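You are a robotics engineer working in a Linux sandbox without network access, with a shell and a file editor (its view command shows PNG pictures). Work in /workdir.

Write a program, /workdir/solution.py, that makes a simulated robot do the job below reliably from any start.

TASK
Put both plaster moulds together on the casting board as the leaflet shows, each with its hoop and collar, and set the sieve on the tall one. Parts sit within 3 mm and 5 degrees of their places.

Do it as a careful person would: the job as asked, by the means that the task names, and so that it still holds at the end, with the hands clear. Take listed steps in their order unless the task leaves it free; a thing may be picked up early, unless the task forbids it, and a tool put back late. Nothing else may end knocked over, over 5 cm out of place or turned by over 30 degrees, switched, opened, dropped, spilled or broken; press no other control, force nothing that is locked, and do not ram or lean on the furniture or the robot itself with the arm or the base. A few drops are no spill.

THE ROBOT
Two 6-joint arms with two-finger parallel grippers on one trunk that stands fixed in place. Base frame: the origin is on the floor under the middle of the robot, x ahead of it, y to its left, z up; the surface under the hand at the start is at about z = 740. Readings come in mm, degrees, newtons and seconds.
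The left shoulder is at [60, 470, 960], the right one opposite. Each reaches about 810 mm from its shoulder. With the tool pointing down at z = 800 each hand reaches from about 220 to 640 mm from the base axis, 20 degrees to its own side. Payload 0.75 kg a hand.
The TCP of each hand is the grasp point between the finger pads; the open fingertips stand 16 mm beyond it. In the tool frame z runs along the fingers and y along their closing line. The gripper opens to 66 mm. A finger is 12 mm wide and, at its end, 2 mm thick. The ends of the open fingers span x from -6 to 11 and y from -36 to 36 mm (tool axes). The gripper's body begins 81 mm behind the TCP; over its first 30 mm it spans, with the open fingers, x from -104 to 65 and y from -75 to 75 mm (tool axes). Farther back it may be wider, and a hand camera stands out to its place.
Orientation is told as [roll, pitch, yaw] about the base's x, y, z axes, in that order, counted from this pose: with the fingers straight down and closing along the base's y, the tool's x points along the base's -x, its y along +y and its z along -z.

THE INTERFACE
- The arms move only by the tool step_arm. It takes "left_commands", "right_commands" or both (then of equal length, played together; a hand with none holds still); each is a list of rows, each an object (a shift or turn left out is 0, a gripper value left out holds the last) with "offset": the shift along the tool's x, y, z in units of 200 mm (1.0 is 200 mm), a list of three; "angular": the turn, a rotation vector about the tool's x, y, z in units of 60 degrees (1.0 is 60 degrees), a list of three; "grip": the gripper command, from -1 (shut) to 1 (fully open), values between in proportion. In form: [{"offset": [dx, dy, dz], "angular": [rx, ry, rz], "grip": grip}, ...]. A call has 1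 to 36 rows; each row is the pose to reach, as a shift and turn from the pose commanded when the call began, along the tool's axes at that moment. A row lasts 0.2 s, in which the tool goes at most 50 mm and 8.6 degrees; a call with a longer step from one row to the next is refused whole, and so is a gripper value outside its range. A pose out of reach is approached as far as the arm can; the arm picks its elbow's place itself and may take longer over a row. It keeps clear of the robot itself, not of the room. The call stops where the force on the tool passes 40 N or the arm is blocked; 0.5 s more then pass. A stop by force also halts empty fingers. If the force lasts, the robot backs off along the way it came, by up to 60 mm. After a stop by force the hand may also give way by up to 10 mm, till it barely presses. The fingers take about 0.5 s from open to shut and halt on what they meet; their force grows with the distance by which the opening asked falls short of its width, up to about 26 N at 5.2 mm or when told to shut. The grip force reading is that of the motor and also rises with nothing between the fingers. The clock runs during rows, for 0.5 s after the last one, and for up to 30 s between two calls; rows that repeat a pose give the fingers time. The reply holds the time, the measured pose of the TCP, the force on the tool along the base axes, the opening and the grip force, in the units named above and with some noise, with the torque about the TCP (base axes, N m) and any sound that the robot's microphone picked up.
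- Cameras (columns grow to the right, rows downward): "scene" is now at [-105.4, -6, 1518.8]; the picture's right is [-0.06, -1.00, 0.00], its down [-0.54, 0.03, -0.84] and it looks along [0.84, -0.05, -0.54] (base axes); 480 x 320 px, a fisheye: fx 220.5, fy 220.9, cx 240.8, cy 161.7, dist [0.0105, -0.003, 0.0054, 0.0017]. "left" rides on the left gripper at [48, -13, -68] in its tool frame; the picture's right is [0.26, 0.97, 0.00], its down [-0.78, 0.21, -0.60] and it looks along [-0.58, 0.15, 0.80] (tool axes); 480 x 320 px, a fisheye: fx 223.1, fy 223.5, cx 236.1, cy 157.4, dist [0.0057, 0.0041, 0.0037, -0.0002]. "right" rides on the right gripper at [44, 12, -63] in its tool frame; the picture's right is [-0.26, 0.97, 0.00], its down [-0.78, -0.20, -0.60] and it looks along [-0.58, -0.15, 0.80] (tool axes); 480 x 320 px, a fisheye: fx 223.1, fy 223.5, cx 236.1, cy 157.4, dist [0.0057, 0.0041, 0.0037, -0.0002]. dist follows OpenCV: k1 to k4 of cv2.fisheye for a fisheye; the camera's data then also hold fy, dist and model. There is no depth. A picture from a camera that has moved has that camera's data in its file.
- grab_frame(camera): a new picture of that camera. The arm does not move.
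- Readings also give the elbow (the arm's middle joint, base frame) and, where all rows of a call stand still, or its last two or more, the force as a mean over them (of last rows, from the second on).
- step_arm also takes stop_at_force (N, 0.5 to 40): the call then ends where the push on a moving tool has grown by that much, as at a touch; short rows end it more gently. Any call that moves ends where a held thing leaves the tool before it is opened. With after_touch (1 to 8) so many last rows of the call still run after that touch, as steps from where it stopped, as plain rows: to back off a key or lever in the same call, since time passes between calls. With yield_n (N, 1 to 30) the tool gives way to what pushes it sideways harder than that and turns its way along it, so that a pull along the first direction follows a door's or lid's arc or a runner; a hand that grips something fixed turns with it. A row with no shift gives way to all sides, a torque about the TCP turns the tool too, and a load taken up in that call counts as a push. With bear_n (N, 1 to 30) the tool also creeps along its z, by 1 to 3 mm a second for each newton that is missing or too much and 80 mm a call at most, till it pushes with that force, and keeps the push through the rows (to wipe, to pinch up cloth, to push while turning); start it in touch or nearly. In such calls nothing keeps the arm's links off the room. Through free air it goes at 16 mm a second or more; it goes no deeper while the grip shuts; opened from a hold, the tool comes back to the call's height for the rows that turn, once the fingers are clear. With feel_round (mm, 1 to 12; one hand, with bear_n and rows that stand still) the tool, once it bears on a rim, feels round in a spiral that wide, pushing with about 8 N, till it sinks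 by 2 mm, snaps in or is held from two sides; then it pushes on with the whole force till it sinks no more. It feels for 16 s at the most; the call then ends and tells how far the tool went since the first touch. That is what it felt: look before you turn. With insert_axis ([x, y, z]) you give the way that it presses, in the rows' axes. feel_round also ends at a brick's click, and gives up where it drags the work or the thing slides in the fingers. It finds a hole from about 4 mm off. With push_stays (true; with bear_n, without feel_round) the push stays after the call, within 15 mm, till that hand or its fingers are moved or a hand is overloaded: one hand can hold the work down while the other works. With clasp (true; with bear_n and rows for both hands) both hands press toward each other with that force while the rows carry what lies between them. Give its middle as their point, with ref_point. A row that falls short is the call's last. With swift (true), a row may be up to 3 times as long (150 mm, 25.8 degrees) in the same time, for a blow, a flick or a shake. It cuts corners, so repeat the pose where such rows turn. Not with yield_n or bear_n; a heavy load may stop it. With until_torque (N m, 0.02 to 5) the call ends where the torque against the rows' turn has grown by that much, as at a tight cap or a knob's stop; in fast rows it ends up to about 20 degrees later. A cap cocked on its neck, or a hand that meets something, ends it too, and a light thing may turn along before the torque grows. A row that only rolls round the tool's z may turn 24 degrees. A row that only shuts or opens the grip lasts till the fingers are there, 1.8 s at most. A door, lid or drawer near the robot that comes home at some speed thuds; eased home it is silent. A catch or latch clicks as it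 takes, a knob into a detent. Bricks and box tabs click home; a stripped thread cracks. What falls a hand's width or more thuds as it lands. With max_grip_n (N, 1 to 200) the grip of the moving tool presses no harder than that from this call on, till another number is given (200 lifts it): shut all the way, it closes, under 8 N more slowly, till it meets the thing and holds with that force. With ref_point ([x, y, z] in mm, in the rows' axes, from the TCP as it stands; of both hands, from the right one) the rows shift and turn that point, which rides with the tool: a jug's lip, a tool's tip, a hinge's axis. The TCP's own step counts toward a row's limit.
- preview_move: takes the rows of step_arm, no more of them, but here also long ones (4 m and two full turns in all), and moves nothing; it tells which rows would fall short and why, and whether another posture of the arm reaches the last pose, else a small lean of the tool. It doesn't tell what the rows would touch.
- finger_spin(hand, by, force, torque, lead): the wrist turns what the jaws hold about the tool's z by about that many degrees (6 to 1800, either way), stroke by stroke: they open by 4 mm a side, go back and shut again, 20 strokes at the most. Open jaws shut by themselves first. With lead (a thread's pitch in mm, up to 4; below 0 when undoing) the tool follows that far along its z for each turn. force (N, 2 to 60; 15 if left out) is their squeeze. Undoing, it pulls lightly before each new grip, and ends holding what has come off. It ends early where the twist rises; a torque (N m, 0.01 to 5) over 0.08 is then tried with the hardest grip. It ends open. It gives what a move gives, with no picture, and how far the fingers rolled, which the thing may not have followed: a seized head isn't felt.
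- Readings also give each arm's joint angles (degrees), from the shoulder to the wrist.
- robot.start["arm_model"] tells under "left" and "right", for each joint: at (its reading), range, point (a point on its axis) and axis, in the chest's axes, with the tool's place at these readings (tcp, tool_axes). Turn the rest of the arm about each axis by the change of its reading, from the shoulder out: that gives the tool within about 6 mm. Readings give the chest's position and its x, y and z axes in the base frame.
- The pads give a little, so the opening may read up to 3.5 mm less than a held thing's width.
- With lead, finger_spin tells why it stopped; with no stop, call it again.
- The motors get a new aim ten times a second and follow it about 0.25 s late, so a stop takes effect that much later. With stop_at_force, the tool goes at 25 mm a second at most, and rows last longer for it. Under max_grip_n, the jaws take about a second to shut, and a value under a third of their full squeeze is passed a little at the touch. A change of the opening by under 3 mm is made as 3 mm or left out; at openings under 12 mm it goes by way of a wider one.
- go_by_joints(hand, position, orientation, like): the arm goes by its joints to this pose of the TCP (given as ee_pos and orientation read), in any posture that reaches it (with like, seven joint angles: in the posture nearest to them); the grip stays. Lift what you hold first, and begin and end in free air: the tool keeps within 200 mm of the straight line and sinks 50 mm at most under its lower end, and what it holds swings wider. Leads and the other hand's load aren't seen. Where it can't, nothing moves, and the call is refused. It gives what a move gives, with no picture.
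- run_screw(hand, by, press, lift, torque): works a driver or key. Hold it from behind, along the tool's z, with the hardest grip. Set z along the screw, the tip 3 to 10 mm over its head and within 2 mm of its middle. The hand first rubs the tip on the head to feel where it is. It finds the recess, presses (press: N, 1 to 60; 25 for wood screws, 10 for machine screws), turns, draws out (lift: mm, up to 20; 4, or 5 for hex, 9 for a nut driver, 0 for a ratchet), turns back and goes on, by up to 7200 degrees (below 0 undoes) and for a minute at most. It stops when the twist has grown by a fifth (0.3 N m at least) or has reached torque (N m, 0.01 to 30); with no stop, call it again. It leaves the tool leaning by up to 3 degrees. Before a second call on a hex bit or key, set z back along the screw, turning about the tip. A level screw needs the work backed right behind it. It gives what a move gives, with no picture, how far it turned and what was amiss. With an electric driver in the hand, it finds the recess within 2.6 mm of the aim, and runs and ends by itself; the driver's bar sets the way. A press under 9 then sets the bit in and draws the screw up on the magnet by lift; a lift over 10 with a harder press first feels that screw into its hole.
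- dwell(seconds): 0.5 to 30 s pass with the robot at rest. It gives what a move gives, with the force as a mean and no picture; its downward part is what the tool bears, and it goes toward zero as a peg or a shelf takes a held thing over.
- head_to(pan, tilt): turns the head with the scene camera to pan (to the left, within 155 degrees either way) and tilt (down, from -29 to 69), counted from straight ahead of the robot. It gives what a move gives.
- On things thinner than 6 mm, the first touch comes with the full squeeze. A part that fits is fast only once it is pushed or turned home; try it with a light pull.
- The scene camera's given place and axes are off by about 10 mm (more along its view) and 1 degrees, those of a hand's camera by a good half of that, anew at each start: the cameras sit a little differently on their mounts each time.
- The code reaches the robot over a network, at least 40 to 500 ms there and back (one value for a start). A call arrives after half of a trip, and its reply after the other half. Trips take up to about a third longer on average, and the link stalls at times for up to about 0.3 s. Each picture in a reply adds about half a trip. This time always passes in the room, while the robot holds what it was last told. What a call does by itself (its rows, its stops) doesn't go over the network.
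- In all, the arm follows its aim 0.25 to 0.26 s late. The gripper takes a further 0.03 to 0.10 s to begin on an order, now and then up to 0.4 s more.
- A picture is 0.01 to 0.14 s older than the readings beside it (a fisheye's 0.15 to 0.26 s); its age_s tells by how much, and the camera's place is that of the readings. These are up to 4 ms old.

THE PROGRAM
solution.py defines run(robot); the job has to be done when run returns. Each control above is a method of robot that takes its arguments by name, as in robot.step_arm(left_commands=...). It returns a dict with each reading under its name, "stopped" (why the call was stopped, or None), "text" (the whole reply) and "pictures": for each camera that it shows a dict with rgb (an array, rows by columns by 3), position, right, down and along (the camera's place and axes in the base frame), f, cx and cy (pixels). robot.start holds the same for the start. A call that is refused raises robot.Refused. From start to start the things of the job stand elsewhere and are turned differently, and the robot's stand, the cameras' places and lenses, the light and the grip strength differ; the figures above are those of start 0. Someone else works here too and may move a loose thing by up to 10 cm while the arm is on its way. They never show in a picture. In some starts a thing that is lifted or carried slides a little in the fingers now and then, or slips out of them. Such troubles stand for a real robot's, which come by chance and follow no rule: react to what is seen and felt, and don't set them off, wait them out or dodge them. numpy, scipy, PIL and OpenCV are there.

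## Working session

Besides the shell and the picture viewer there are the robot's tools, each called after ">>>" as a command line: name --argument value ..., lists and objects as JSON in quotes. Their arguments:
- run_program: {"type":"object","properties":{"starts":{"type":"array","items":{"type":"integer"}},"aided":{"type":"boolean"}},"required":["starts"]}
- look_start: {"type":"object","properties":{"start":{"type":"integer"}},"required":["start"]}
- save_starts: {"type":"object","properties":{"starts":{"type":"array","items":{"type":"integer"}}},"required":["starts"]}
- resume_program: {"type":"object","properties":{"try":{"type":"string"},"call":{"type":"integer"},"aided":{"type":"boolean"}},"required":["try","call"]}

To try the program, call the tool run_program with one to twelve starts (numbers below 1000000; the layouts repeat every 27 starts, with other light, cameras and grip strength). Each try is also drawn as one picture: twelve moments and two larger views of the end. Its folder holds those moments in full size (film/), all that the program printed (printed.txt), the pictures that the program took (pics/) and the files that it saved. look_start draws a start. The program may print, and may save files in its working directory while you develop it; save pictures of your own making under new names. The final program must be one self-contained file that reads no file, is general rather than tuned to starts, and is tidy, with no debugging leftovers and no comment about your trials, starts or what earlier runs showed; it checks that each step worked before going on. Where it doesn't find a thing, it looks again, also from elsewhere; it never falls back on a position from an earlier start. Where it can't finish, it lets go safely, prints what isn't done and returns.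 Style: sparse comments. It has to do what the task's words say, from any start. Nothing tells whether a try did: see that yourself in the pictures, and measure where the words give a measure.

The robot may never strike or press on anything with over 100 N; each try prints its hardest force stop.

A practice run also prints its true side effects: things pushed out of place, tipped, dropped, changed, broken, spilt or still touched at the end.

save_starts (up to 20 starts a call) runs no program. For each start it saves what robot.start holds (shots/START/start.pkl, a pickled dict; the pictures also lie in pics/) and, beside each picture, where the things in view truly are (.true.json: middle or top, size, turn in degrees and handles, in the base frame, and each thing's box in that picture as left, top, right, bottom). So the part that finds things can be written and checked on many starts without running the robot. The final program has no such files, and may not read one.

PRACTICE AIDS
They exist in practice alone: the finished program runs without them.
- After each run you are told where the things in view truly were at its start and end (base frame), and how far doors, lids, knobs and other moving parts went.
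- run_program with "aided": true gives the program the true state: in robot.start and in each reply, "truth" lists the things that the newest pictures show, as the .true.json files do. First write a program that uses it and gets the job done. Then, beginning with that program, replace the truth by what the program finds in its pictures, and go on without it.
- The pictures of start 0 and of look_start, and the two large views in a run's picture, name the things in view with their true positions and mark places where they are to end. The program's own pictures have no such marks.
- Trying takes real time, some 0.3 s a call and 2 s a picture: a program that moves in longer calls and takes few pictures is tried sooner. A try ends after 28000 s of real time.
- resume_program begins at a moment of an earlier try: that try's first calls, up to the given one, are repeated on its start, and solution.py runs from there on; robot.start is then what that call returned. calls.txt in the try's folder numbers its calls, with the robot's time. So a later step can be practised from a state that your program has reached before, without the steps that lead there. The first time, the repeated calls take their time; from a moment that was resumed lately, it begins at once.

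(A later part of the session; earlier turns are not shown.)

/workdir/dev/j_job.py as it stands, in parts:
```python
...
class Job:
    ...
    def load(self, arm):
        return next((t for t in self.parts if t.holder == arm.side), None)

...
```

```bash
cd /workdir/dev; cat d_view.py e_world.py; cat par3.json | python3 -c "
import json,sys
d=json.load(sys.stdin)
for k,v in d.items(): print(k,{a:round(b,1) for a,b in v.items()})"
```

```text
from c_par import *


# ---------------------------------------------------------------- pictures

def camera_pose(picture):
    axes = np.array([picture['right'], picture['down'], picture['along']]).T
    return pose(Rotation.from_matrix(axes).as_matrix(), picture['position'])


class View:
    """One fisheye picture. A hand's has the arm's joint readings, and its own small error in them."""

    def __init__(self, name, picture, mount=None, width=None):
        self.name, self.width = name, width
        self.rgb = picture['rgb'].astype(np.float32)
        self.focus = np.array([picture['f'], picture['fy']])
        self.centre = np.array([picture['cx'], picture['cy']])
        self.dist = np.r_[np.array(picture['dist'])[::-1], 1]
        self.size = np.array(self.rgb.shape[1::-1])
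        self.mount, self.play = camera_pose(picture), np.zeros(6)
        if name in SIDES:
            self.joints, self.mount = inverse(name, self.mount @ inv(mount)), mount
        self.mask_fingers(None)
        self.oriented = None

    def project(self, X):
        rho = np.maximum(np.hypot(X[..., 0], X[..., 1]), 1e-9)
        theta = np.arctan2(rho, X[..., 2])
        return X[..., :2] * (theta * np.polyval(self.dist, theta * theta) / rho)[..., None] * self.focus + self.centre

    def pixels(self, uv):
        return np.clip(uv[..., 1] + .5, 0, self.size[1] - 1).astype(int), np.clip(uv[..., 0] + .5, 0, self.size[0] - 1).astype(int)

    def mask_fingers(self, tool):
        """Sets which pixels count; tool is the hand's pose in the camera's axes."""
        clear = np.zeros(self.size[::-1], np.uint8)
        cv2.circle(clear, tuple(self.centre.astype(int).tolist()), int(1.05 * self.focus[0]), 1, -1)
        for sign in (-1, 1) if tool is not None else ():
            rings = [self.project(apply(tool, finger_ring(z, self.width, sign))) for z in np.arange(16, -76, -6.5)]
            for pair in zip(rings, rings[1:]):
                cv2.fillConvexPoly(clear, cv2.convexHull(np.vstack(pair).astype(np.int32)), 0)
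        self.clear = cv2.erode(clear, np.ones((7, 7), np.uint8), borderValue=0) > 0

    def edge_maps(self):
        """Edge strength for each of 12 directions."""
        if self.oriented is None:
            smooth = cv2.GaussianBlur(self.rgb, (0, 0), 1.0)
            gx, gy = cv2.Sobel(smooth, -1, 1, 0) / 8, cv2.Sobel(smooth, -1, 0, 1) / 8
            a, b, c = (gx * gx).sum(2), (gx * gy).sum(2), (gy * gy).sum(2)
            angle, strength = .5 * np.arctan2(2 * b, a - c), np.sqrt(a + c)
            strength /= strength + 15
            self.oriented = np.stack([255 * strength * np.cos(angle - k * np.pi / 12) ** 8 for k in range(12)]).astype(np.uint8)
        return self.oriented

    def outline(self, shape, T, others=(), masked=True):
        """The visible edge points of a shape at T (camera axes): own coordinates, pixels, normals, spacing."""
        eye = inv(T)[:3, 3]
        P, D, shown = shape.edges(eye)
        index = np.flatnonzero(shown)
        if masked:
            index = index[self.clear[self.pixels(self.project(apply(T, P[index])))]]
        for other, U in [(shape, T), *others]:
            middle = apply(U, other.middle)
            if (np.linalg.norm(np.cross(unit(apply(T, P[index])), middle), axis=1) < other.radius).any():
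                A = inv(U) @ T
                index = index[~other.hides(apply(A, P[index]), apply(A, eye))]
        uv = self.project(apply(T, P[index]))
        step = (self.project(apply(T, P[index] + .1 * D[index])) - uv) * 10 * shape.pitch
        return P[index], uv, unit(step[:, ::-1] * [1, -1]), np.linalg.norm(step, axis=1), index

    def nearest_edges(self, uv, normals, reach):
        """Offset along each normal to the best edge within reach, and its strength."""
        s, profile = np.arange(-reach - 1, reach + 1.01, .5), 0
        for k in (-1, 0, 1):
            at = (uv[:, None] + s[:, None] * normals[:, None] + k * normals[:, None, ::-1] * [-1, 1]).astype(np.float32)
            profile = profile + cv2.remap(self.rgb, at[..., 0], at[..., 1], cv2.INTER_CUBIC, borderMode=cv2.BORDER_REPLICATE) / 3
        slope, s = np.linalg.norm(profile[:, 2:] - profile[:, :-2], axis=-1), s[1:-1]
        peak = (slope[:, 1:-1] >= slope[:, :-2]) & (slope[:, 1:-1] > slope[:, 2:])
        score = np.sqrt(slope[:, 1:-1]) * peak * np.exp(-.5 * (s[1:-1] / (.6 * reach)) ** 2)
        best = score.argmax(1) + 1
        a, b, c = (slope[np.arange(len(uv)), best + k] for k in (-1, 0, 1))
        return s[best] + .5 * np.clip(.5 * (a - c) / np.minimum(a - 2 * b + c, -1e-6), -1, 1), b * peak.any(1)


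class Match:
    """A shape's edge points paired with the edges found beside them in a view."""

    def __init__(self, view, shape, T, reach, others=(), masked=True):
        self.view = view
        self.points, uv, self.normals, spacing, self.index = view.outline(shape, T, others, masked)
        offsets, strength = view.nearest_edges(uv, self.normals, reach) if len(uv) else np.zeros((2, 0))
        self.spots = uv + offsets[:, None] * self.normals
        share, sure = np.minimum(spacing / 3, 1), np.clip((strength - 5) / 30, 0, 1)
        self.weights = share * sure / (1 + (offsets / (.3 * reach)) ** 2) ** 1.5 * 2 / max(1, reach / 2) ** 2
        self.seen = share.sum()
        self.agreed = (share * np.sqrt(sure) * np.exp(-.5 * (offsets / .7) ** 2)).sum()
        self.offsets, self.strength = offsets, strength

    def misfit(self, C, W):
        """Residuals in pixels with the camera at C and the shape at W, and their slopes for a twist of the shape."""
        X = apply(W, self.points)
        local = apply(inv(C), X)
        uv = self.view.project(local)
        slopes = np.stack([((self.view.project(local + .01 * e) - uv) * self.normals).sum(1) * 100 for e in C[:3, :3]], 1)
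        return ((uv - self.spots) * self.normals).sum(1), np.c_[slopes, np.cross(X, slopes)]
from d_view import *


# ---------------------------------------------------------- the world model

# Spreads (mm, degrees) of an arm's joint offsets, its camera's mount and its base.
ARM_SPREAD = [1.2, 1, 1, 3, 3, 3, 5, 5, 14, .6, .6, .6, 4, 3, 1.5]
HEAD_SPREAD = [.01] * 6 + [10, 10, 22, 1, 1, 1] + [.01] * 3
DRIFT = [.01] * 6 + [.02] * 3 + [.01] * 3 + [.03] * 3
PLAY = .08
STANDING = (6, 6, .3, .15, .15, 6)
FINE = (4, 3, 2, 2)
WIDE = (7, 6, 5, 4, 3, 2, 2)


class Thing:
    def __init__(self, world, kind, slot):
        self.world, self.kind, self.shape, self.slot = world, kind, SHAPES[kind], slot
        self.known, self.holder = False, None

    def put(self, T, spread, holder=None):
        """Starts its estimate anew; T is in the base's axes, or in those of the hand that holds it."""
        self.known, self.holder = True, holder
        self.anchor = np.eye(4) if holder else shift(*apply(T, self.shape.middle))
        self.rest = inv(self.anchor) @ T
        self.world.restart(self.slot, spread)

    @property
    def pose(self):
        return self.anchor @ twist(self.world.state[self.slot]) @ self.rest


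class World:
    """One Gaussian estimate of the arms' and cameras' errors and of the things' poses, fed by edges in pictures."""

    def __init__(self, kinds):
        self.slots = {name: 15 * i + np.arange(15) for i, name in enumerate((*SIDES, 'scene'))}
        self.things = [Thing(self, kind, 45 + 6 * i + np.arange(6)) for i, kind in enumerate(kinds)]
        spread = np.r_[ARM_SPREAD, ARM_SPREAD, HEAD_SPREAD, np.ones(6 * len(kinds))]
        self.state, self.mean, self.cov = np.zeros(len(spread)), np.zeros(len(spread)), np.diag(spread ** 2)
        self.posterior = self.cov
        self.board = self.things[0]

    def standing(self):
        return [t for t in self.things if t.known and not t.holder]

    def restart(self, slot, spread):
        self.state[slot] = self.mean[slot] = self.cov[slot] = self.cov[:, slot] = 0
        self.cov[slot, slot] = np.square(spread)

    def tool(self, side, joints):
        errors = self.state[self.slots[side]]
        return shift(*errors[12:]) @ forward(side, joints + errors[:6])

    def joints_for(self, side, T):
        errors = self.state[self.slots[side]]
        return inverse(side, shift(*-errors[12:]) @ T) - errors[:6]

    def hand(self, view):
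        return self.tool(view.name, view.joints + view.play) if view.name in SIDES else np.eye(4)

    def camera(self, view):
        return self.hand(view) @ view.mount @ twist(self.state[self.slots[view.name][6:12]])

    def camera_slopes(self, view):
        slopes = np.c_[np.zeros((6, 6)), adjoint(self.camera(view)), np.eye(6, 3)]
        if view.name in SIDES:
            errors = self.state[self.slots[view.name]]
            for i, F in enumerate(joint_frames(view.name, view.joints + view.play + errors[:6])):
                slopes[:, i] = adjoint(shift(*errors[12:]) @ F)[:, 5 if i in (0, 3, 5) else 4]
        return slopes

    def place(self, thing, view):
        return self.hand(view) @ thing.pose if thing.holder else thing.pose

    def mask(self, view):
        if view.name in SIDES:
            view.mask_fingers(inv(self.camera(view)) @ self.hand(view))

    def blockers(self, view, but=None):
        back = inv(self.camera(view))
        return [(t.shape, back @ self.place(t, view)) for t in self.things
                if t.known and t is not but and t.holder in (None, view.name) and t.kind != 'fingers']

    def match(self, view, thing, reach, W=None):
        T = inv(self.camera(view)) @ (self.place(thing, view) if W is None else W)
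        if thing.kind == 'fingers':
            return Match(view, thing.shape, T, reach, masked=False)
        return Match(view, thing.shape, T, reach, self.blockers(view, thing))

    def adjust(self, sightings, reaches=FINE, seeming=None):
        """Fits the estimate to sightings {view: things}. seeming {(view, thing): pose} tells where to
        pair edges first, for things that the estimate puts too far off."""
        prior, n = np.linalg.inv(self.cov), len(self.state)
        for k, reach in enumerate(reaches):
            first = seeming if seeming and k == 0 else {}
            matches = {view: [(t, self.match(view, t, reach, first.get((view, t)))) for t in things]
                       for view, things in sightings.items()}
            for _ in range(3 if first else 1):
                H, g, plays = prior.copy(), prior @ (self.state - self.mean), []
                for view in matches:
                    A, b = self.normal_equations(view, matches[view])
                    K = np.linalg.inv(A[n:, n:] + np.eye(6) / PLAY ** 2)
                    pull = b[n:] + view.play / PLAY ** 2
                    H += A[:n, :n] - A[:n, n:] @ K @ A[n:, :n]
                    g += b[:n] - A[:n, n:] @ K @ pull
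                    plays.append((view, K @ pull, K @ A[n:, :n]))
                self.posterior = np.linalg.inv(H)
                step = -self.posterior @ g
                self.state += step
                for view, own, coupled in plays:
                    view.play = view.play - own - coupled @ step

    def normal_equations(self, view, matches):
        n, C, slopes = len(self.state), self.camera(view), self.camera_slopes(view)
        A, b = np.zeros((n + 6, n + 6)), np.zeros(n + 6)
        for thing, match in matches:
            if match.seen < 8:
                continue
            residuals, rows = match.misfit(C, self.place(thing, view))
            camera = -rows @ slopes
            if thing.holder:
                camera[:, :6] = camera[:, 12:] = 0
            pivot = self.hand(view) if thing.holder else thing.anchor
            J = np.c_[camera, rows @ adjoint(pivot @ shift(*self.state[thing.slot[:3]])), camera[:, :6]]
            columns = np.r_[self.slots[view.name], thing.slot, n + np.arange(6)]
            A[np.ix_(columns, columns)] += J.T @ (J * match.weights[:, None])
            b[columns] += J.T @ (match.weights * residuals)
        return A, b

    def age(self):
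        """Lets the estimate grow a little less sure, so that the newest pictures count most."""
        drift = np.zeros(len(self.state))
        for side in SIDES:
            drift[self.slots[side]] = DRIFT
        for thing in self.standing():
            drift[thing.slot] = .1, .1, .02, .01, .01, .05
        self.cov = self.cov + np.diag(drift ** 2)

    def commit(self):
        self.mean, self.cov = self.state.copy(), (self.posterior + self.posterior.T) / 2

    def revert(self):
        self.state = self.mean.copy()

    def refine(self, views, thing, W, spread, reaches=WIDE, pivot=None):
        """Fits one thing alone, the cameras staying as they are. Gives its pose and how well its edges agree."""
        pivot = shift(*apply(W, thing.shape.middle)) if pivot is None else pivot
        rest, x, stiffness = inv(pivot) @ W, np.zeros(6), np.diag(1 / np.square(spread, dtype=float))
        for reach in reaches:
            H, g = stiffness.copy(), stiffness @ x
            matches = [self.match(view, thing, reach, W) for view in views]
            for match in matches:
                residuals, rows = match.misfit(self.camera(match.view), W)
                J = rows @ adjoint(pivot @ shift(*x[:3]))
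                H += J.T @ (J * match.weights[:, None])
                g += J.T @ (match.weights * residuals)
            x -= np.linalg.solve(H, g)
            W = pivot @ twist(x) @ rest
        return W, sum(m.agreed for m in matches) / (sum(m.seen for m in matches) + 8)

    def edge_scores(self, views, thing, W, offsets):
        """How much edge lies under the thing's outline, for the pose W shifted by each of the offsets."""
        total, count = np.zeros(len(offsets)), np.full(len(offsets), 8.0)
        fingers = thing.kind == 'fingers'
        for view in views:
            back = inv(self.camera(view))
            P, _, normals, spacing, _ = view.outline(thing.shape, back @ W, () if fingers else self.blockers(view, thing), False)
            some = slice(None, None, 1 + len(P) // 150)
            direction = np.round(np.arctan2(normals[some, 1], normals[some, 0]) * 12 / np.pi).astype(int) % 12
            rows, columns = view.pixels(view.project(apply(back @ W, P[some]) + (offsets @ back[:3, :3].T)[:, None]))
            share = np.minimum(spacing[some] / 3, 1) * some.step * (view.clear[rows, columns] | fingers)
            total += (view.edge_maps()[direction, rows, columns] * share).sum(1) / 255
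            count += share.sum(1)
        return total / count

    def search(self, views, thing, poses, offsets):
        scores = np.array([self.edge_scores(views, thing, W, offsets) for W in poses])
        i, j = np.unravel_index(scores.argmax(), scores.shape)
        return shift(*offsets[j]) @ poses[i]


def lattice(*axes):
    """All points within +-reach at the given pitch, for (reach, pitch) on each axis."""
    ticks = [pitch * np.arange(-(reach // pitch), reach // pitch + 1) for reach, pitch in axes]
    return np.stack(np.meshgrid(*ticks, indexing='ij'), -1).reshape(-1, len(axes)).astype(float)
board {'a': 79.7, 'b': 154.7, 'H': 15, 'f': 0.0, 'w': 4.2, 'z0': 16.3, 'z1': 24, 'g': 2, 'yv': 70, 'ye': -80, 'v': 63.9, 'lv': 41.2, 'ex': 47.9, 'ey': 56.9, 'lx': 30, 'ly': 36.3}
vfoot {'a': 59.1, 'b': 59.1, 'H': 31.8, 'zs': 23.2, 'zf': 15.2, 'rb': 21.9, 'cb': 2.9, 'hb': 3.2, 'rr': 50.3, 'cr': 2.2, 'hr': 3.2, 'rw': 2.1, 'z0': 0.5}
efoot {'a': 52.1, 'b': 43.1, 'H': 31.8, 'zs': 23.3, 'zf': 15.4, 'rb': 13.8, 'cb': 2.8, 'hb': 3.3, 'rr': 37.1, 'cr': 2.2, 'hr': 3.1, 'rw': 1.4, 'z0': 0.5}
quarter {'rb': 22.3, 'R': 49, 'z0': 6.4, 'zs': 58, 'r': 44.4, 'zc': 93.6, 'rt': 41.5, 'H': 100, 'rc': 25.6, 'cc': 2.1, 'hc': 3.1, 'zb': 93, 'rn': 17.6, 'rm': 14, 'zn': 85.7, 'rm2': 16.9, 'r0': 21.5, 'r1': 28.3, 'r2': 32.6, 'r3': 34.6, 'r4': 33.1, 'r5': 29.9, 'zk': 16.1}
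half {'rb': 14.5, 'R': 36.1, 'z0': 6.7, 'zs': 29.7, 'r': 32.5, 'zc': 53, 'rt': 29.7, 'H': 59.8, 'rc': 21.6, 'cc': 2.1, 'hc': 3, 'zb': 53, 'rn': 21.5, 'r0': 19.1, 'r1': 18.2, 'r2': 15.3, 'r3': 10.7, 'rk': 9.8, 'zk': 22.6}
rhoop {'ri': 45, 'ro': 48.3, 'H': 15.7, 'w': 5.6, 'L': 68.8, 'z0': 0.3, 'z1': 14.8, 'f': 0}
bhoop {'ri': 33, 'ro': 36.4, 'H': 15.7, 'w': 5.7, 'L': 56.8, 'z0': 0.3, 'z1': 14.8, 'f': 0}
vcollar {'ri': 15.9, 'rs': 25, 'zs': 6.4, 'R': 40.5, 'H': 30, 'hR': 2.2, 'cR': 0.9, 'rc': 25.4, 'cc': 0.0, 'hc': 4, 'zb': 23.1, 'rj': 17.6}
ecollar {'ri': 17.1, 'rs': 21.2, 'zs': 5.9, 'R': 28.6, 'H': 23.7, 'hR': 2, 'cR': 1, 'rc': 20.5, 'cc': 1.5, 'hc': 3, 'zb': 16.7, 'rj': 18.9}
sieve {'rs': 23, 'zs': 6.1, 'R': 29.2, 'H': 33.8, 'ri': 25.7, 'zb': 8.6, 'rm': 20.4, 'zm': 7}
fingers {'x0': -1.4, 'y0': 32.6, 'x1': 8.7, 'y1': 32.8, 'z': 14.7, 'x2': -16.8, 'y2': 36.7, 'x3': 15.8, 'y3': 47.7}
```

```bash
cd /workdir/dev; cat f_find.py g_plan.py
```

```text
from e_world import *
from scipy import ndimage


# ---------------------------------------------------------- finding things

CELL = 4.0
CORNER = np.array([200.0, -760, TABLE])
CELLS = (180, 380)
GROUND = CORNER + CELL * np.stack([*np.indices(CELLS), np.zeros(CELLS)], -1)
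YAW_PERIOD = dict(board=360, vfoot=90, efoot=180, quarter=360, half=360, rhoop=180, bhoop=180, vcollar=1, ecollar=1, sieve=1)


def unlike_wood(world, view):
    """For each pixel, 0 where it has the table's tint and 1 where it clearly has another."""
    light = np.log(cv2.GaussianBlur(view.rgb, (0, 0), .8) + 4)
    warmth = light @ np.float32([1, -1.35, .35])
    spots = lattice((180, 10), (450, 10), (0, 1)) + [480, 0, TABLE]
    spots = spots[world.board.shape.distance(apply(inv(world.board.pose), spots)) > 10]
    at = view.pixels(view.project(apply(inv(world.camera(view)), spots)))
    warmth -= np.median(warmth[at][view.clear[at]])
    return cv2.dilate(np.clip(np.maximum((warmth - .1) / .2, (-warmth - .05) / .06), 0, 1), np.ones((3, 3), np.uint8))


def hull(world, views, points, hidden_by=()):
    """For each point, the share of the views that show no wood there."""
    total, count = np.zeros((2, *points.shape[:-1]), np.float32)
    for view in views:
        back, clear = inv(world.camera(view)), view.clear.astype(np.uint8)
        for thing in hidden_by:
            cv2.fillConvexPoly(clear, cv2.convexHull(view.project(apply(back @ thing.pose, thing.shape.points)).astype(np.int32)), 0)
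        at = view.pixels(view.project(apply(back, points).astype(np.float32)))
        total += unlike_wood(world, view)[at] * clear[at]
        count += clear[at]
    return total / (count + .1)


def occupancy(world, views):
    """The hull in layers 8 mm apart."""
    filled = np.zeros((*CELLS, 15), np.float32)
    low = (hull(world, views, GROUND + [0, 0, 12]) > .6) & (GROUND[..., 0] < 840)
    near = ndimage.binary_dilation(low & (ndimage.distance_transform_edt(low) < 22), iterations=4)
    filled[near] = hull(world, views, GROUND[near][:, None] + np.outer(4 + 8 * np.arange(15), [0, 0, 1]))
    return np.clip(filled * 2.5 - 1.5, 0, 1)


def proposals(filled, shape, rests, count):
    """The poses at which the shape best fills the hull."""
    hollow = max(shape.distance(shape.middle[None])[0], 0) / CELL + 3
    seeds = np.argwhere(ndimage.distance_transform_edt(filled[..., 1] < .5) < hollow)
    scores = np.zeros((len(rests), *CELLS), np.float32)
    for score, rest in zip(scores, rests):
        for points, weight in ((shape.solid, 1), (shape.shell, -.8)):
            X = apply(rest, points[:90])
            X = np.round((X[X[:, 2] > 0] - [0, 0, 4]) / [CELL, CELL, 8]).astype(int)
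            i, j = (np.clip(seeds[:, k, None] + X[:, k], 0, CELLS[k] - 1) for k in (0, 1))
            score[tuple(seeds.T)] += weight * filled[i, j, np.minimum(X[:, 2], 14)].mean(1)
    best = scores.max(0)
    peaks = map(tuple, np.argwhere((best == ndimage.maximum_filter(best, 15)) & (best > .25)))
    return [(best[cell], shift(*GROUND[cell]) @ rests[scores[:, cell[0], cell[1]].argmax()])
            for cell in sorted(peaks, key=lambda cell: -best[cell])[:count]]


def rest_poses(kind, pitch):
    middle = SHAPES[kind].middle
    return [turn('z', yaw) @ shift(-middle[0], -middle[1], 0) for yaw in range(0, YAW_PERIOD[kind], pitch)]


def best_views(world, views, thing, W, count=4):
    return sorted(views, key=lambda view: -world.match(view, thing, 2, W).seen)[:count]


def verify(world, views, thing, W):
    """Fits a proposal to the edges; gives the pose and how well they agree."""
    views, middle = best_views(world, views, thing, W), apply(W, thing.shape.middle)
    turned = [shift(*middle) @ turn('z', yaw) @ shift(*-middle) @ W for yaw in range(0, YAW_PERIOD[thing.kind], 8)]
    W = world.search(views[:3], thing, turned, lattice((8, 2), (8, 2), (0, 1)))
    return world.refine(views, thing, W, STANDING, (4, 3, 3, 2, 2))


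def overlap(a, A, b, B):
    """How deep shape a at A reaches into shape b at B."""
    return -b.distance(apply(inv(B) @ A, a.solid[:600])).min()


def in_sight(world, view, reach=480):
    eye = world.camera(view)[:3, 3]
    return [t for t in world.standing() if view.name == 'scene' or np.linalg.norm(t.pose[:3, 3] - eye) < reach]


def find(world, views):
    """Looks in the views for all things whose place isn't known, the surest first."""
    for needed in (.72, .6, .55):
        missing = [t for t in world.things if not t.known]
        if not missing:
            return
        filled, candidates = occupancy(world, views), []
        for other in world.standing():
            if other is not world.board:
                filled[other.shape.distance(apply(inv(other.pose), GROUND + [0, 0, 12])) < 3] = 0
        for kind, thing in {t.kind: t for t in missing}.items():
            for score, W in proposals(filled, thing.shape, rest_poses(kind, 15), sum(t.kind == kind for t in missing) + 2):
                W, agreed = verify(world, views, thing, W)
                candidates.append((agreed + .3 * score, kind, W))
        for merit, kind, W in sorted(candidates, key=lambda c: -c[0]):
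            thing = next((t for t in missing if t.kind == kind and not t.known), None)
            if thing and merit > needed and all(overlap(thing.shape, W, t.shape, t.pose) < 4 for t in world.standing()):
                thing.put(W, STANDING); thing.merit = merit
        world.adjust({view: in_sight(world, view) for view in views})


def clutter_distance(world, views):
    """For each cell, the distance to ground that is neither bare table nor under a known thing."""
    foreign = hull(world, views, GROUND, world.standing()) > .7
    foreign[:15] = False
    return ndimage.distance_transform_edt(~ndimage.binary_opening(foreign, iterations=2, border_value=1)) * CELL
from f_find import *
import functools
import itertools


# ------------------------------------------------------------------ grasps

def block(*sides):
    ticks = [np.linspace(a, b, int((b - a) / 17) + 2) for a, b in sides]
    X = np.stack(np.meshgrid(*ticks), -1).reshape(-1, 3)
    return X[((X == X.min(0)) | (X == X.max(0))).any(1)]


PALM = np.vstack([block((-40, 26), (-76, 76), (-125, -72)), block((-104, -40), (-45, 45), (-125, -81)),
                  block((24, 68), (-30, 30), (-125, -48)), block((-35, 35), (-35, 35), (-235, -125))])
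PAD = np.array([(x, np.interp(-z, -FINGER[:, 0], FINGER[:, 3]), z) for z in np.arange(16, -45, -2.0)
                for x in np.linspace(*(np.interp(-z, -FINGER[:, 0], FINGER[:, k]) for k in (1, 2)), 7)])

# Kind, radius and height of the point between the pads, lowest height of the fingertips, greatest width of the jaws,
# bearings about the part's axis, and whether the jaws close along the radius.
ROUND = range(0, 360, 15)
HOOP_WALL = [a for a in ROUND if 20 < a % 180 < 160]
HOLDS = [('vfoot', 0, 24, 17.2, 46, [a + b for a in ROUND[::6] for b in (-18, -9, 0, 9, 18)], True),
         ('efoot', 0, 24, 17.5, 30, [a + b for a in (90, 270) for b in range(-45, 46, 15)], True),
         ('quarter', 29, 86, 77, 36, range(-21, 22, 7), True), ('quarter', 31.4, 84, 75, 64, (0,), False),
         ('half', 25.5, 48, 39, 20, range(-60, 61, 15), True),
         ('rhoop', 61, 8, 2.5, 13, (0, 180), False), ('rhoop', 46.6, 8, 2.5, 7, HOOP_WALL, True),
         ('bhoop', 49, 8, 2.5, 13, (0, 180), False), ('bhoop', 34.7, 8, 2.5, 7, HOOP_WALL, True),
         ('vcollar', 29, 18, 9, 31, ROUND, True), ('ecollar', 0, 15, 8, 61, ROUND, True), ('sieve', 0, 24, 15, 61, ROUND, True)]


@functools.cache
def hand_points(width):
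    heights = (16, 11, 6, 0, -7, -15, -25, -35, -45, -55, -70)
    return np.vstack([*(finger_ring(z, width, sign) for z in heights for sign in (-1, 1)), PALM])


class Grasp:
    """The tool's pose in a part's axes, the jaws' width on the part, and the length of the way back out."""

    def __init__(self, shape, T, width, cost):
        self.pose, self.width, self.cost = T, width, cost
        self.openings = sorted({min(round(width + more), 66) for more in (6, 9, 12, 16)})
        tips = apply(T, hand_points(66)[:32])[:, 2].min()
        self.back = np.clip((shape.high[2] + 6 - tips) / max(-T[2, 2], .1), 20, 45)


def close_jaws(shape, T):
    """The jaws' width on the shape, and the tool's pose once it is centred on it."""
    reach, stops = np.arange(0, 34, .5, np.float32), []
    for sign in (-1, 1):
        X = apply(T, PAD * [1, sign, 1]) + sign * reach[:, None, None] * T[:3, 1]
        gaps = shape.distance(X).min(1)
        free = np.flatnonzero(gaps > 0)
        stops.append(reach[free[0]] - gaps[free[0]] if len(free) else 99)
    return sum(stops), T @ shift(0, (stops[1] - stops[0]) / 2, 0)


@functools.cache
def grasps(kind):
    shape, found = SHAPES[kind], []
    for radius, height, floor, widest, bearings, radial in (hold[1:] for hold in HOLDS if hold[0] == kind):
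        sector = shape.span < 3
        for flip, lean, bearing in itertools.product((0, 180) if radius else (0,), range(-50, 51, 5), bearings if sector else bearings[:1]):
            R = turn('z', flip + 90 * radial) @ DOWN @ turn('y', lean)
            tip = apply(R, [(FINGER[0, 1], 0, 16), (FINGER[0, 2], 0, 16)])
            offset = (floor - height + np.ptp(tip[:, 2]) / 2) / R[2, 2] * R[:3, 2] - tip.mean(0)
            options = [(*close_jaws(shape, turn('z', bearing) @ shift(radius, aside, height) @ shift(*offset) @ R), abs(aside))
                       for aside in (range(-6, 7, 2) if radius and radial else (0,))]
            width, T, _ = min(options, key=lambda option: option[0] + .25 * option[2])
            if width < widest:
                cost = (lean / 28) ** 2 + .6 * sector * (bearing / max(*bearings, 1)) ** 2 + (not 7 < width < 61)
                found += [Grasp(shape, turn('z', other - bearing) @ T, width, cost) for other in ([bearing] if sector else bearings)]
    return found


# ---------------------------------------------------------------- planning

LIMITS = np.array([(-140, 140), (-60, 78), (14, 150), (-150, 150), (15, 122), (-168, 168)]).T
CLUTTER_TOP = TABLE + 290


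def strain(q):
    """A cost that grows toward the joints' limits and is infinite beyond them."""
    margins = np.minimum(q - LIMITS[0], LIMITS[1] - q)
    return (np.exp(-margins / 8) * [2, 2, 7, 2, 3, 2]).sum() if (margins > 0).all() else np.inf


def straight(world, side, *poses, pitch=8):
    """Joint angles along straight lines between the poses, or None."""
    path = [world.joints_for(side, poses[0])]
    for A, B in zip(poses, poses[1:]):
        x = untwist(inv(A) @ B)
        n = int(max(np.linalg.norm(x[:3]) / pitch, np.linalg.norm(x[3:]) / 4)) + 1
        path += [world.joints_for(side, A @ twist(x * k / n)) for k in range(1, n + 1)]
    path = np.array(path)
    return path if (path > LIMITS[0]).all() and (path < LIMITS[1]).all() and abs(np.diff(path, axis=0)).max() < 30 else None


def clearance(world, poses, cloud, obstacles):
    """For each of the tool's poses, how near its cloud of points comes to the table, the clutter or an obstacle."""
    poses = np.array(poses, np.float32)
    X = cloud.astype(np.float32) @ poses[:, :3, :3].transpose(0, 2, 1) + poses[:, None, :3, 3]
    i, j = (np.clip((X[..., k] - CORNER[k]) / CELL + .5, 0, CELLS[k] - 1).astype(int) for k in (0, 1))
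    gaps = np.minimum(X[..., 2] - TABLE, np.maximum(world.clutter[i, j] - 8, X[..., 2] - CLUTTER_TOP))
    for shoulder in SHOULDER.values():
        gaps = np.minimum(gaps, np.maximum(np.hypot(X[..., 0] - shoulder[0], X[..., 1] - shoulder[1]) - 125, X[..., 2] - 1020))
    for shape, W in obstacles:
        corners = apply(W, shape.points)
        near = ((X > corners.min(0) - 30) & (X < corners.max(0) + 30)).all(-1)
        gaps[near] = np.minimum(gaps[near], shape.distance(apply(inv(W), X[near])))
    return np.minimum(gaps.min(1), 30)


def others(world, thing=None):
    return [(t.shape, t.pose) for t in world.standing() if t is not thing]


def load_points(thing, T, width):
    """The hand's points with those of the thing that it holds at T."""
    points = thing.shape.points
    return np.vstack([hand_points(round(width)), apply(T, points[::1 + len(points) // 300]), apply(T, thing.shape.solid[:80])])


def stance(world, side, thing, W, grasp):
    """Cost of coming in to this grasp on the thing at W, or going out of it, and the best opening for that."""
    T = W @ grasp.pose
    ways = [T @ shift(0, 0, -s) for s in np.linspace(0, grasp.back, 5)]
    if straight(world, side, T, ways[-1], pitch=50) is None:
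        return np.inf, None
    obstacles = [(thing.shape, W), *others(world, thing)]
    if clearance(world, ways[::4], PALM, obstacles).min() < 5:
        return np.inf, None
    room = {opening: clearance(world, ways, hand_points(opening)[:-len(PALM)], obstacles).min() for opening in grasp.openings}
    opening = max(room, key=lambda opening: room[opening] + .03 * opening)
    return (5 * np.exp(-room[opening] / 1.5) if room[opening] > .8 else np.inf), opening


def exits(world, side, T, cloud, obstacles, level, margin):
    """The best way from T to where the cloud is above the level and clear by the margin: aside if need be, then up."""
    lowest, best = apply(T, cloud)[:, 2].min() - TABLE, (np.inf, None)
    for distance in (0, 35, 80):
        for bearing in np.radians(np.arange(0, 360, 30)) if distance else (0,):
            aside = distance * np.array([np.cos(bearing), np.sin(bearing), .3])
            rise = max(level - lowest - aside[2], 0)
            steps = np.r_[np.arange(0, min(distance + rise, 24), 6), np.arange(24, distance + rise, 12), distance + rise]
            poses = [shift(*aside * min(s / max(distance, 1), 1) + [0, 0, max(s - distance, 0)]) @ T for s in steps]
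            if strain(world.joints_for(side, poses[-1])) == np.inf:
                continue
            gaps = clearance(world, poses, cloud, obstacles)
            if gaps[-1] >= margin and (gaps >= np.minimum(gaps[0] - .6 + .2 * steps, margin * .8)).all():
                legs = [straight(world, side, A, B, pitch=15) for A, B in ((T, shift(*aside) @ T), (shift(*aside) @ T, poses[-1]))]
                cost = np.exp(-gaps / 6).sum()
                if all(leg is not None for leg in legs) and cost < best[0]:
                    best = cost, [leg for leg, length in zip(legs, (distance, rise)) if length > 1]
        if best[1] is not None:
            break
    return best[1]


def crossing(world, side, corners, cloud, obstacles, margin):
    """Whether the joints can go evenly from corner to corner."""
    for a, b in zip(corners, corners[1:]):
        n = int((abs(b - a) * [1, 1, 1, .5, .5, .25]).max() / 1.3) + 2
        if clearance(world, [world.tool(side, q) for q in np.linspace(a, b, n)], cloud, obstacles).min() < margin:
            return False
    return True


def route(world, side, start, end, cloud, obstacles, lowest=20):
    """Legs (paths of joint angles) from one pose of the tool to another, no higher than they have to be, or None."""
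    if max(strain(world.joints_for(side, T)) for T in (start, end)) == np.inf:
        return None
    for margin in (14, 7, 2):
        out, into = None, None
        for level in range(lowest, 240, 30):
            out, into = (new if new is not None else old for old, new in
                         zip((out, into), (exits(world, side, T, cloud, obstacles, level, margin) for T in (start, end))))
            if out is not None and into is not None:
                a = out[-1][-1] if out else world.joints_for(side, start)
                b = into[-1][-1] if into else world.joints_for(side, end)
                for lift in (0, 6, 14) if level < 200 else (0, 6, 14, 25):
                    middle = (a + b) / 2 - [0, lift, 0, 0, 0, 0]
                    if crossing(world, side, (a, middle, b), cloud, obstacles, margin):
                        return [*out, np.array([a, middle, b]), *(leg[::-1] for leg in into[::-1])]
    return None
```

```bash
cd /workdir/dev; cat h_moves.py i_arm.py
```

```text
from g_plan import *
import heapq

LIFT = 16


def reach_cost(world, side, T, rise):
    return max(strain(world.joints_for(side, shift(0, 0, z) @ T)) for z in (0, rise))


class Move:
    """One arm's taking a thing from one pose to another with one grasp."""

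    def __init__(self, side, thing, grasp, start, goal, cost):
        self.side, self.thing, self.grasp, self.start, self.goal, self.cost = side, thing, grasp, start, goal, cost


def plan_move(world, thing, start, lift, goals, entry, banned=()):
    """The cheapest move from start, out of which the thing rises by lift, to one of the goals, which it enters from above."""
    queue, order = [], itertools.count()
    stance_at = functools.cache(lambda side, k, grasp: stance(world, side, thing, [*goals, start][k], grasp))
    for side, grasp in itertools.product(SIDES, grasps(thing.kind)):
        taking = np.inf if (side, grasp) in banned else reach_cost(world, side, start @ grasp.pose, lift)
        for k, goal in enumerate(goals if taking < np.inf else ()):
            cost = grasp.cost + taking + reach_cost(world, side, goal @ grasp.pose, entry)
            if cost < np.inf:
                a, b = (world.joints_for(side, W @ grasp.pose) for W in (start, goal))
                heapq.heappush(queue, (cost + abs(a - b)[3:].sum() / 200, next(order), False, side, grasp, k))
    tries = 0
    while queue and tries < 12:
        cost, _, checked, side, grasp, k = heapq.heappop(queue)
        if not checked:
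            cost += stance_at(side, -1, grasp)[0]
            if cost < np.inf and stance_at(side, k, grasp)[0] < np.inf:
                heapq.heappush(queue, (cost + stance_at(side, k, grasp)[0], next(order), True, side, grasp, k))
            continue
        tries += 1
        cloud = load_points(thing, inv(grasp.pose), grasp.width)
        if route(world, side, shift(0, 0, lift) @ start @ grasp.pose, shift(0, 0, entry) @ goals[k] @ grasp.pose, cloud, others(world, thing)):
            return Move(side, thing, grasp, start, goals[k], cost)
    return None


def best_grasps(world, thing, poses, rise, count):
    options = [(grasp.cost + reach_cost(world, side, W @ grasp.pose, rise), side, grasp, W)
               for side, grasp, W in itertools.product(SIDES, grasps(thing.kind), poses)]
    options = sorted((option for option in options if option[0] < np.inf), key=lambda option: option[0])
    checked = ((cost + stance(world, side, thing, W, grasp)[0], side, grasp) for cost, side, grasp, W in options)
    return list(itertools.islice((option for option in checked if option[0] < np.inf), count))


def free_spots(world, thing):
    """Upright poses for the thing on bare table, among where things have stood."""
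    radius = np.linalg.norm((thing.shape.points - thing.shape.middle)[:, :2], axis=1).max()
    spots = GROUND[::9, ::9][world.clutter[::9, ::9] > radius + 70]
    spots = spots[[cv2.pointPolygonTest(world.field, tuple(p[:2]), True) > radius for p in spots]]
    for shape, W in others(world, thing):
        spots = spots[shape.distance(apply(inv(W), spots + [0, 0, 10])) > radius + 25]
    return [shift(*p) @ rest for p in spots for rest in rest_poses(thing.kind, 30)]


def plan_detour(world, thing, lift, goals, entry, banned=()):
    """A move to a spot on the table from which a second move, by either arm, gets the thing to a goal."""
    ends = best_grasps(world, thing, [thing.pose], lift, 24), best_grasps(world, thing, goals[:4], entry, 12)
    spots = free_spots(world, thing)
    costs = [sum(min((cost + strain(world.joints_for(side, W @ grasp.pose)) for cost, side, grasp in end), default=np.inf)
                 for end in ends) + np.linalg.norm(W[:3, 3] - goals[0][:3, 3]) / 300 for W in spots]
    for k in np.argsort(costs)[:6]:
        first = costs[k] < np.inf and plan_move(world, thing, thing.pose, lift, [spots[k]], LIFT, banned)
        second = first and plan_move(world, thing, spots[k], LIFT, goals, entry)
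        if second:
            first.cost += second.cost
            return first
    return None


# ----------------------------------------------------------- the assembly

class Place:
    """Where one part goes: on the axis of its supports, so high above the table and so turned on the board."""

    def __init__(self, label, kind, supports, height, yaw, entry, aside=0):
        self.label, self.kind, self.supports, self.height = label, kind, supports, height
        self.yaw, self.entry, self.aside = yaw, entry, aside
        self.thing = None

    def goals(self, world):
        under = [place.thing for place in self.supports] or [world.board]
        x, y, _ = np.mean([apply(t.pose, [0, self.aside, TABLE + self.height - t.pose[2, 3]]) for t in under], 0)
        yaw = yaw_of(world.board.pose)
        if under[0].kind.endswith('foot'):
            yaw += wrap(yaw_of(under[0].pose) - yaw, 90)
        return [planar(x, y, TABLE + self.height, yaw + self.yaw + more) for more in range(0, 360, max(YAW_PERIOD[self.kind], 15))]


def leaflet():
    """The places, step by step."""
    vase = Place('vase foot', 'vfoot', [], 15, 0, 15, aside=70)
    egg = Place('egg cup foot', 'efoot', [], 15, 90, 15, aside=-80)
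    halves = [Place('egg cup half', 'half', [egg], 30.3, yaw, 14) for yaw in (0, 180)]
    quarters = [Place('vase quarter', 'quarter', [vase], 30.2, yaw, 14) for yaw in (0, 270, 180, 90)]
    hoops = [Place('blue hoop', 'bhoop', halves, 60.1, 90, 37), Place('red hoop', 'rhoop', quarters, 88.2, 90, 49)]
    collars = [Place('egg cup collar', 'ecollar', halves, 84.2, 0, 13), Place('vase collar', 'vcollar', quarters, 123.9, 0, 13)]
    return [[vase, egg], halves + quarters, hoops, collars, [Place('sieve', 'sieve', collars[1:], 147.8, 0, 13)]]
from h_moves import *


# -------------------------------------------------------------------- arms

PARK = np.array([0., -15, 115, 0, 80, 0])
ELBOW_SET = 11.31
SLACK = np.array([.04, .1, .06, .08, .08, .2])
LEARNING = np.array([.25, .5, .25, .25, .25, .25])
FAST, SLOW, CREEP = 30, 8, 4


class Trouble(Exception):
    """A step didn't work; what was under way has to be planned anew."""


def slopes_of(function, q):
    return np.array([(function(q + .01 * e) - function(q)) * 100 for e in np.eye(6)]).T


def read_joints(reply, side):
    """The joint readings in this model's terms, sharpened by the finer reading of the tool's place."""
    r, back, sign = reply[side + '_joint angles'], inv(read_pose(reply, side)), 1 if side == 'right' else -1
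    q = np.array([sign * r[0], r[1] + ELBOW_SET, r[3] - ELBOW_SET, sign * r[4], r[5], sign * r[6]])

    def misfit(joints):
        return np.r_[untwist(back @ forward(side, joints)) * [.5, .5, .5, 1, 1, 1], joints - q]
    return q - np.linalg.lstsq(slopes_of(misfit, q), misfit(q), rcond=None)[0]


def row_length(A, B):
    x = untwist(inv(A) @ B)
    return max(np.linalg.norm(x[:3]), 5.5 * np.linalg.norm(x[3:]))


def eased(side, path, pace):
    """The path's joint angles, row by row: at most pace mm apart, and closer at both ends."""
    dense = [path[0], *(q for a, b in zip(path, path[1:]) for q in np.linspace(a, b, int(abs(b - a).max() / 3) + 2)[1:])]
    steps = [max(row_length(forward(side, a), forward(side, b)), 4 * abs(b - a).max()) for a, b in zip(dense, dense[1:])]
    done = np.r_[0, np.cumsum(steps) + 1e-9]
    for n in itertools.count(2):
        speeds = np.minimum(pace, np.minimum(2 * 2.0 ** np.arange(n).clip(0, 9), 1.5 * 1.7 ** np.arange(n).clip(0, 9)[::-1]))
        if speeds.sum() >= done[-1]:
            marks = np.r_[0, np.cumsum(speeds)] * done[-1] / speeds.sum()
            return np.array([np.interp(marks, done, column) for column in np.transpose(dense)]).T


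class Arm:
    """Drives an arm by joint angles, allowing for the friction and sag that keep each joint short of its command."""

    def __init__(self, robot, world, side):
        self.robot, self.world, self.side = robot, world, side
        self.mount = inv(read_pose(robot.start, side)) @ camera_pose(robot.start['pictures'][side])
        self.learnt, self.play, self.way = np.zeros((2, 6)), np.zeros(6), np.ones(6)
        self.note(robot.start)
        self.command, self.synced = self.joints - self.lag(self.joints, 0), False
        self.resync()

    def note(self, reply):
        self.joints, self.width = read_joints(reply, self.side), reply[self.side + '_grip_width']

    @property
    def tool(self):
        return self.world.tool(self.side, self.joints + self.play)

    def lag(self, q, way):
        """Reading minus command where the joints come to rest from moving that way."""
        reach = UPPER * np.sin(np.radians(q[1])) + FORE * np.sin(np.radians(q[1] + q[2]))
        rising = np.array([-.17, .0016 * reach - .5, -.12, -.25, -.25, -.25]) + self.learnt[0]
        falling = np.array([.17, .0052 * reach, .7, .25, .25, .25]) + self.learnt[1]
        return (rising + falling) / 2 + way * (rising - falling) / 2

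    def resync(self):
        """Rows count from the pose last commanded; a short move upward by the joints makes that pose known."""
        for rise in (3, 5, 8):
            q = self.joints - [0, rise, 0, 0, 0, 0]
            T = forward(self.side, q)
            angles = Rotation.from_matrix((T @ DOWN)[:3, :3]).as_euler('xyz', degrees=True)
            try:
                self.note(self.robot.go_by_joints(hand=self.side, position=T[:3, 3].tolist(), orientation=angles.tolist()))
            except self.robot.Refused:
                continue
            self.command, self.synced = q, True
            return

    def send(self, commands, grip=None, **options):
        rows, last = [], self.command
        for q in commands:
            n = int(row_length(forward(self.side, last), forward(self.side, q)) / 42) + 1
            rows, last = rows + list(np.linspace(last, q, n + 1)[1:]), q
        while rows:
            back = inv(forward(self.side, self.command))
            twists = (untwist(back @ forward(self.side, q)) for q in rows[:36])
            twists = list(itertools.takewhile(lambda x: np.linalg.norm(x[3:]) < 165, twists))
            extra = {} if grip is None else {'grip': grip / 33 - 1}
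            call = [dict(offset=(x[:3] / 200).tolist(), angular=(x[3:] / 60).tolist(), **extra) for x in twists]
            reply = self.robot.step_arm(**{self.side + '_commands': call}, **options)
            self.note(reply)
            self.command, rows = rows[len(call) - 1], rows[len(call):]
            if reply['stopped'] or 'out of reach' in reply['text'] or 'would meet' in reply['text']:
                self.command, self.synced = self.joints - self.lag(self.joints, 0), False
                raise Trouble(f"the {self.side} arm was stopped ({reply['stopped'] or 'short of its aim'})")

    def follow(self, path, pace, free=True, **options):
        """Goes along a path of joint angles that begins about where the arm is; in free air it learns the lag."""
        path = eased(self.side, path, pace)
        path += np.outer(np.linspace(1, 0, len(path)), self.joints - path[0])
        at, command, commands, driven = self.joints, self.command, [], np.zeros(6, bool)
        for k, q in enumerate(path):
            ahead = path[min(k + 2, len(path) - 1)] - at
            turns = (ahead * self.way < -SLACK) & ((q - at) * self.way < SLACK / 4)
            self.way = np.where(turns, -self.way, self.way)
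            moves = turns | (ahead * self.way > SLACK * ~driven)
            at = np.where(moves & ((q - at) * self.way > 0), q, at)
            command, driven = np.where(moves, at - self.lag(at, self.way), command), driven | moves
            commands.append(command)
        self.send(commands, **options)
        if free:
            self.learnt[(self.way < 0).astype(int), range(6)] += np.clip(self.joints - at, -1, 1) * driven * LEARNING

    def line(self, T, pace=SLOW, **options):
        x = untwist(inv(self.tool) @ T)
        steps = np.linspace(0, 1, int(np.linalg.norm(x[:3]) / 5) + 2)
        path = np.array([self.world.joints_for(self.side, self.tool @ twist(x * s)) for s in steps]) - self.play
        if np.isnan(path).any() or abs(np.diff(path, axis=0)).max() > 30:
            raise Trouble('out of reach')
        self.follow(path, pace, **options)

    def miss(self, T, point, q=None):
        """How a point of the tool has to shift, and the tool to turn, to get to T (base axes)."""
        A = self.world.tool(self.side, (self.joints if q is None else q) + self.play)
        return np.r_[apply(T, point) - apply(A, point), untwist(T @ inv(A))[3:]]

    def settle(self, T, point=(0, 0, 0), tolerance=.9, height=4):
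        """Brings a point of the tool over its place: the smaller the miss, the fewer of the stiff big joints are moved."""
        for _ in range(6):
            miss = self.miss(T, point)
            aside, tilt = np.hypot(*miss[:2]), np.hypot(*miss[3:5])
            if abs(miss[2]) > height or aside > 8:
                used = [0, 1, 2, 3, 4, 5]
            elif aside > 3 or tilt > 1.5:
                used = [0, 2, 3, 4, 5]
            elif aside > tolerance or abs(miss[5]) > tolerance:
                used = [3, 4, 5]
            else:
                return
            weights, step = np.array([1, 1, 1 if 1 in used else .1, .7, .7, 1]), np.zeros(6)
            J = slopes_of(lambda q: self.miss(T, point, q), self.joints)[:, used] * weights[:, None]
            step[used] = -np.linalg.solve(J.T @ J + .02 * np.eye(len(used)), J.T @ (miss * weights))
            self.follow([self.joints, self.joints + step], CREEP)

    def relax(self):
        """Takes the push off whatever the hand touches."""
        self.send([self.joints - self.lag(self.joints, 0)])

    def grip(self, width):
        self.send([self.command] * 2, grip=width)
```

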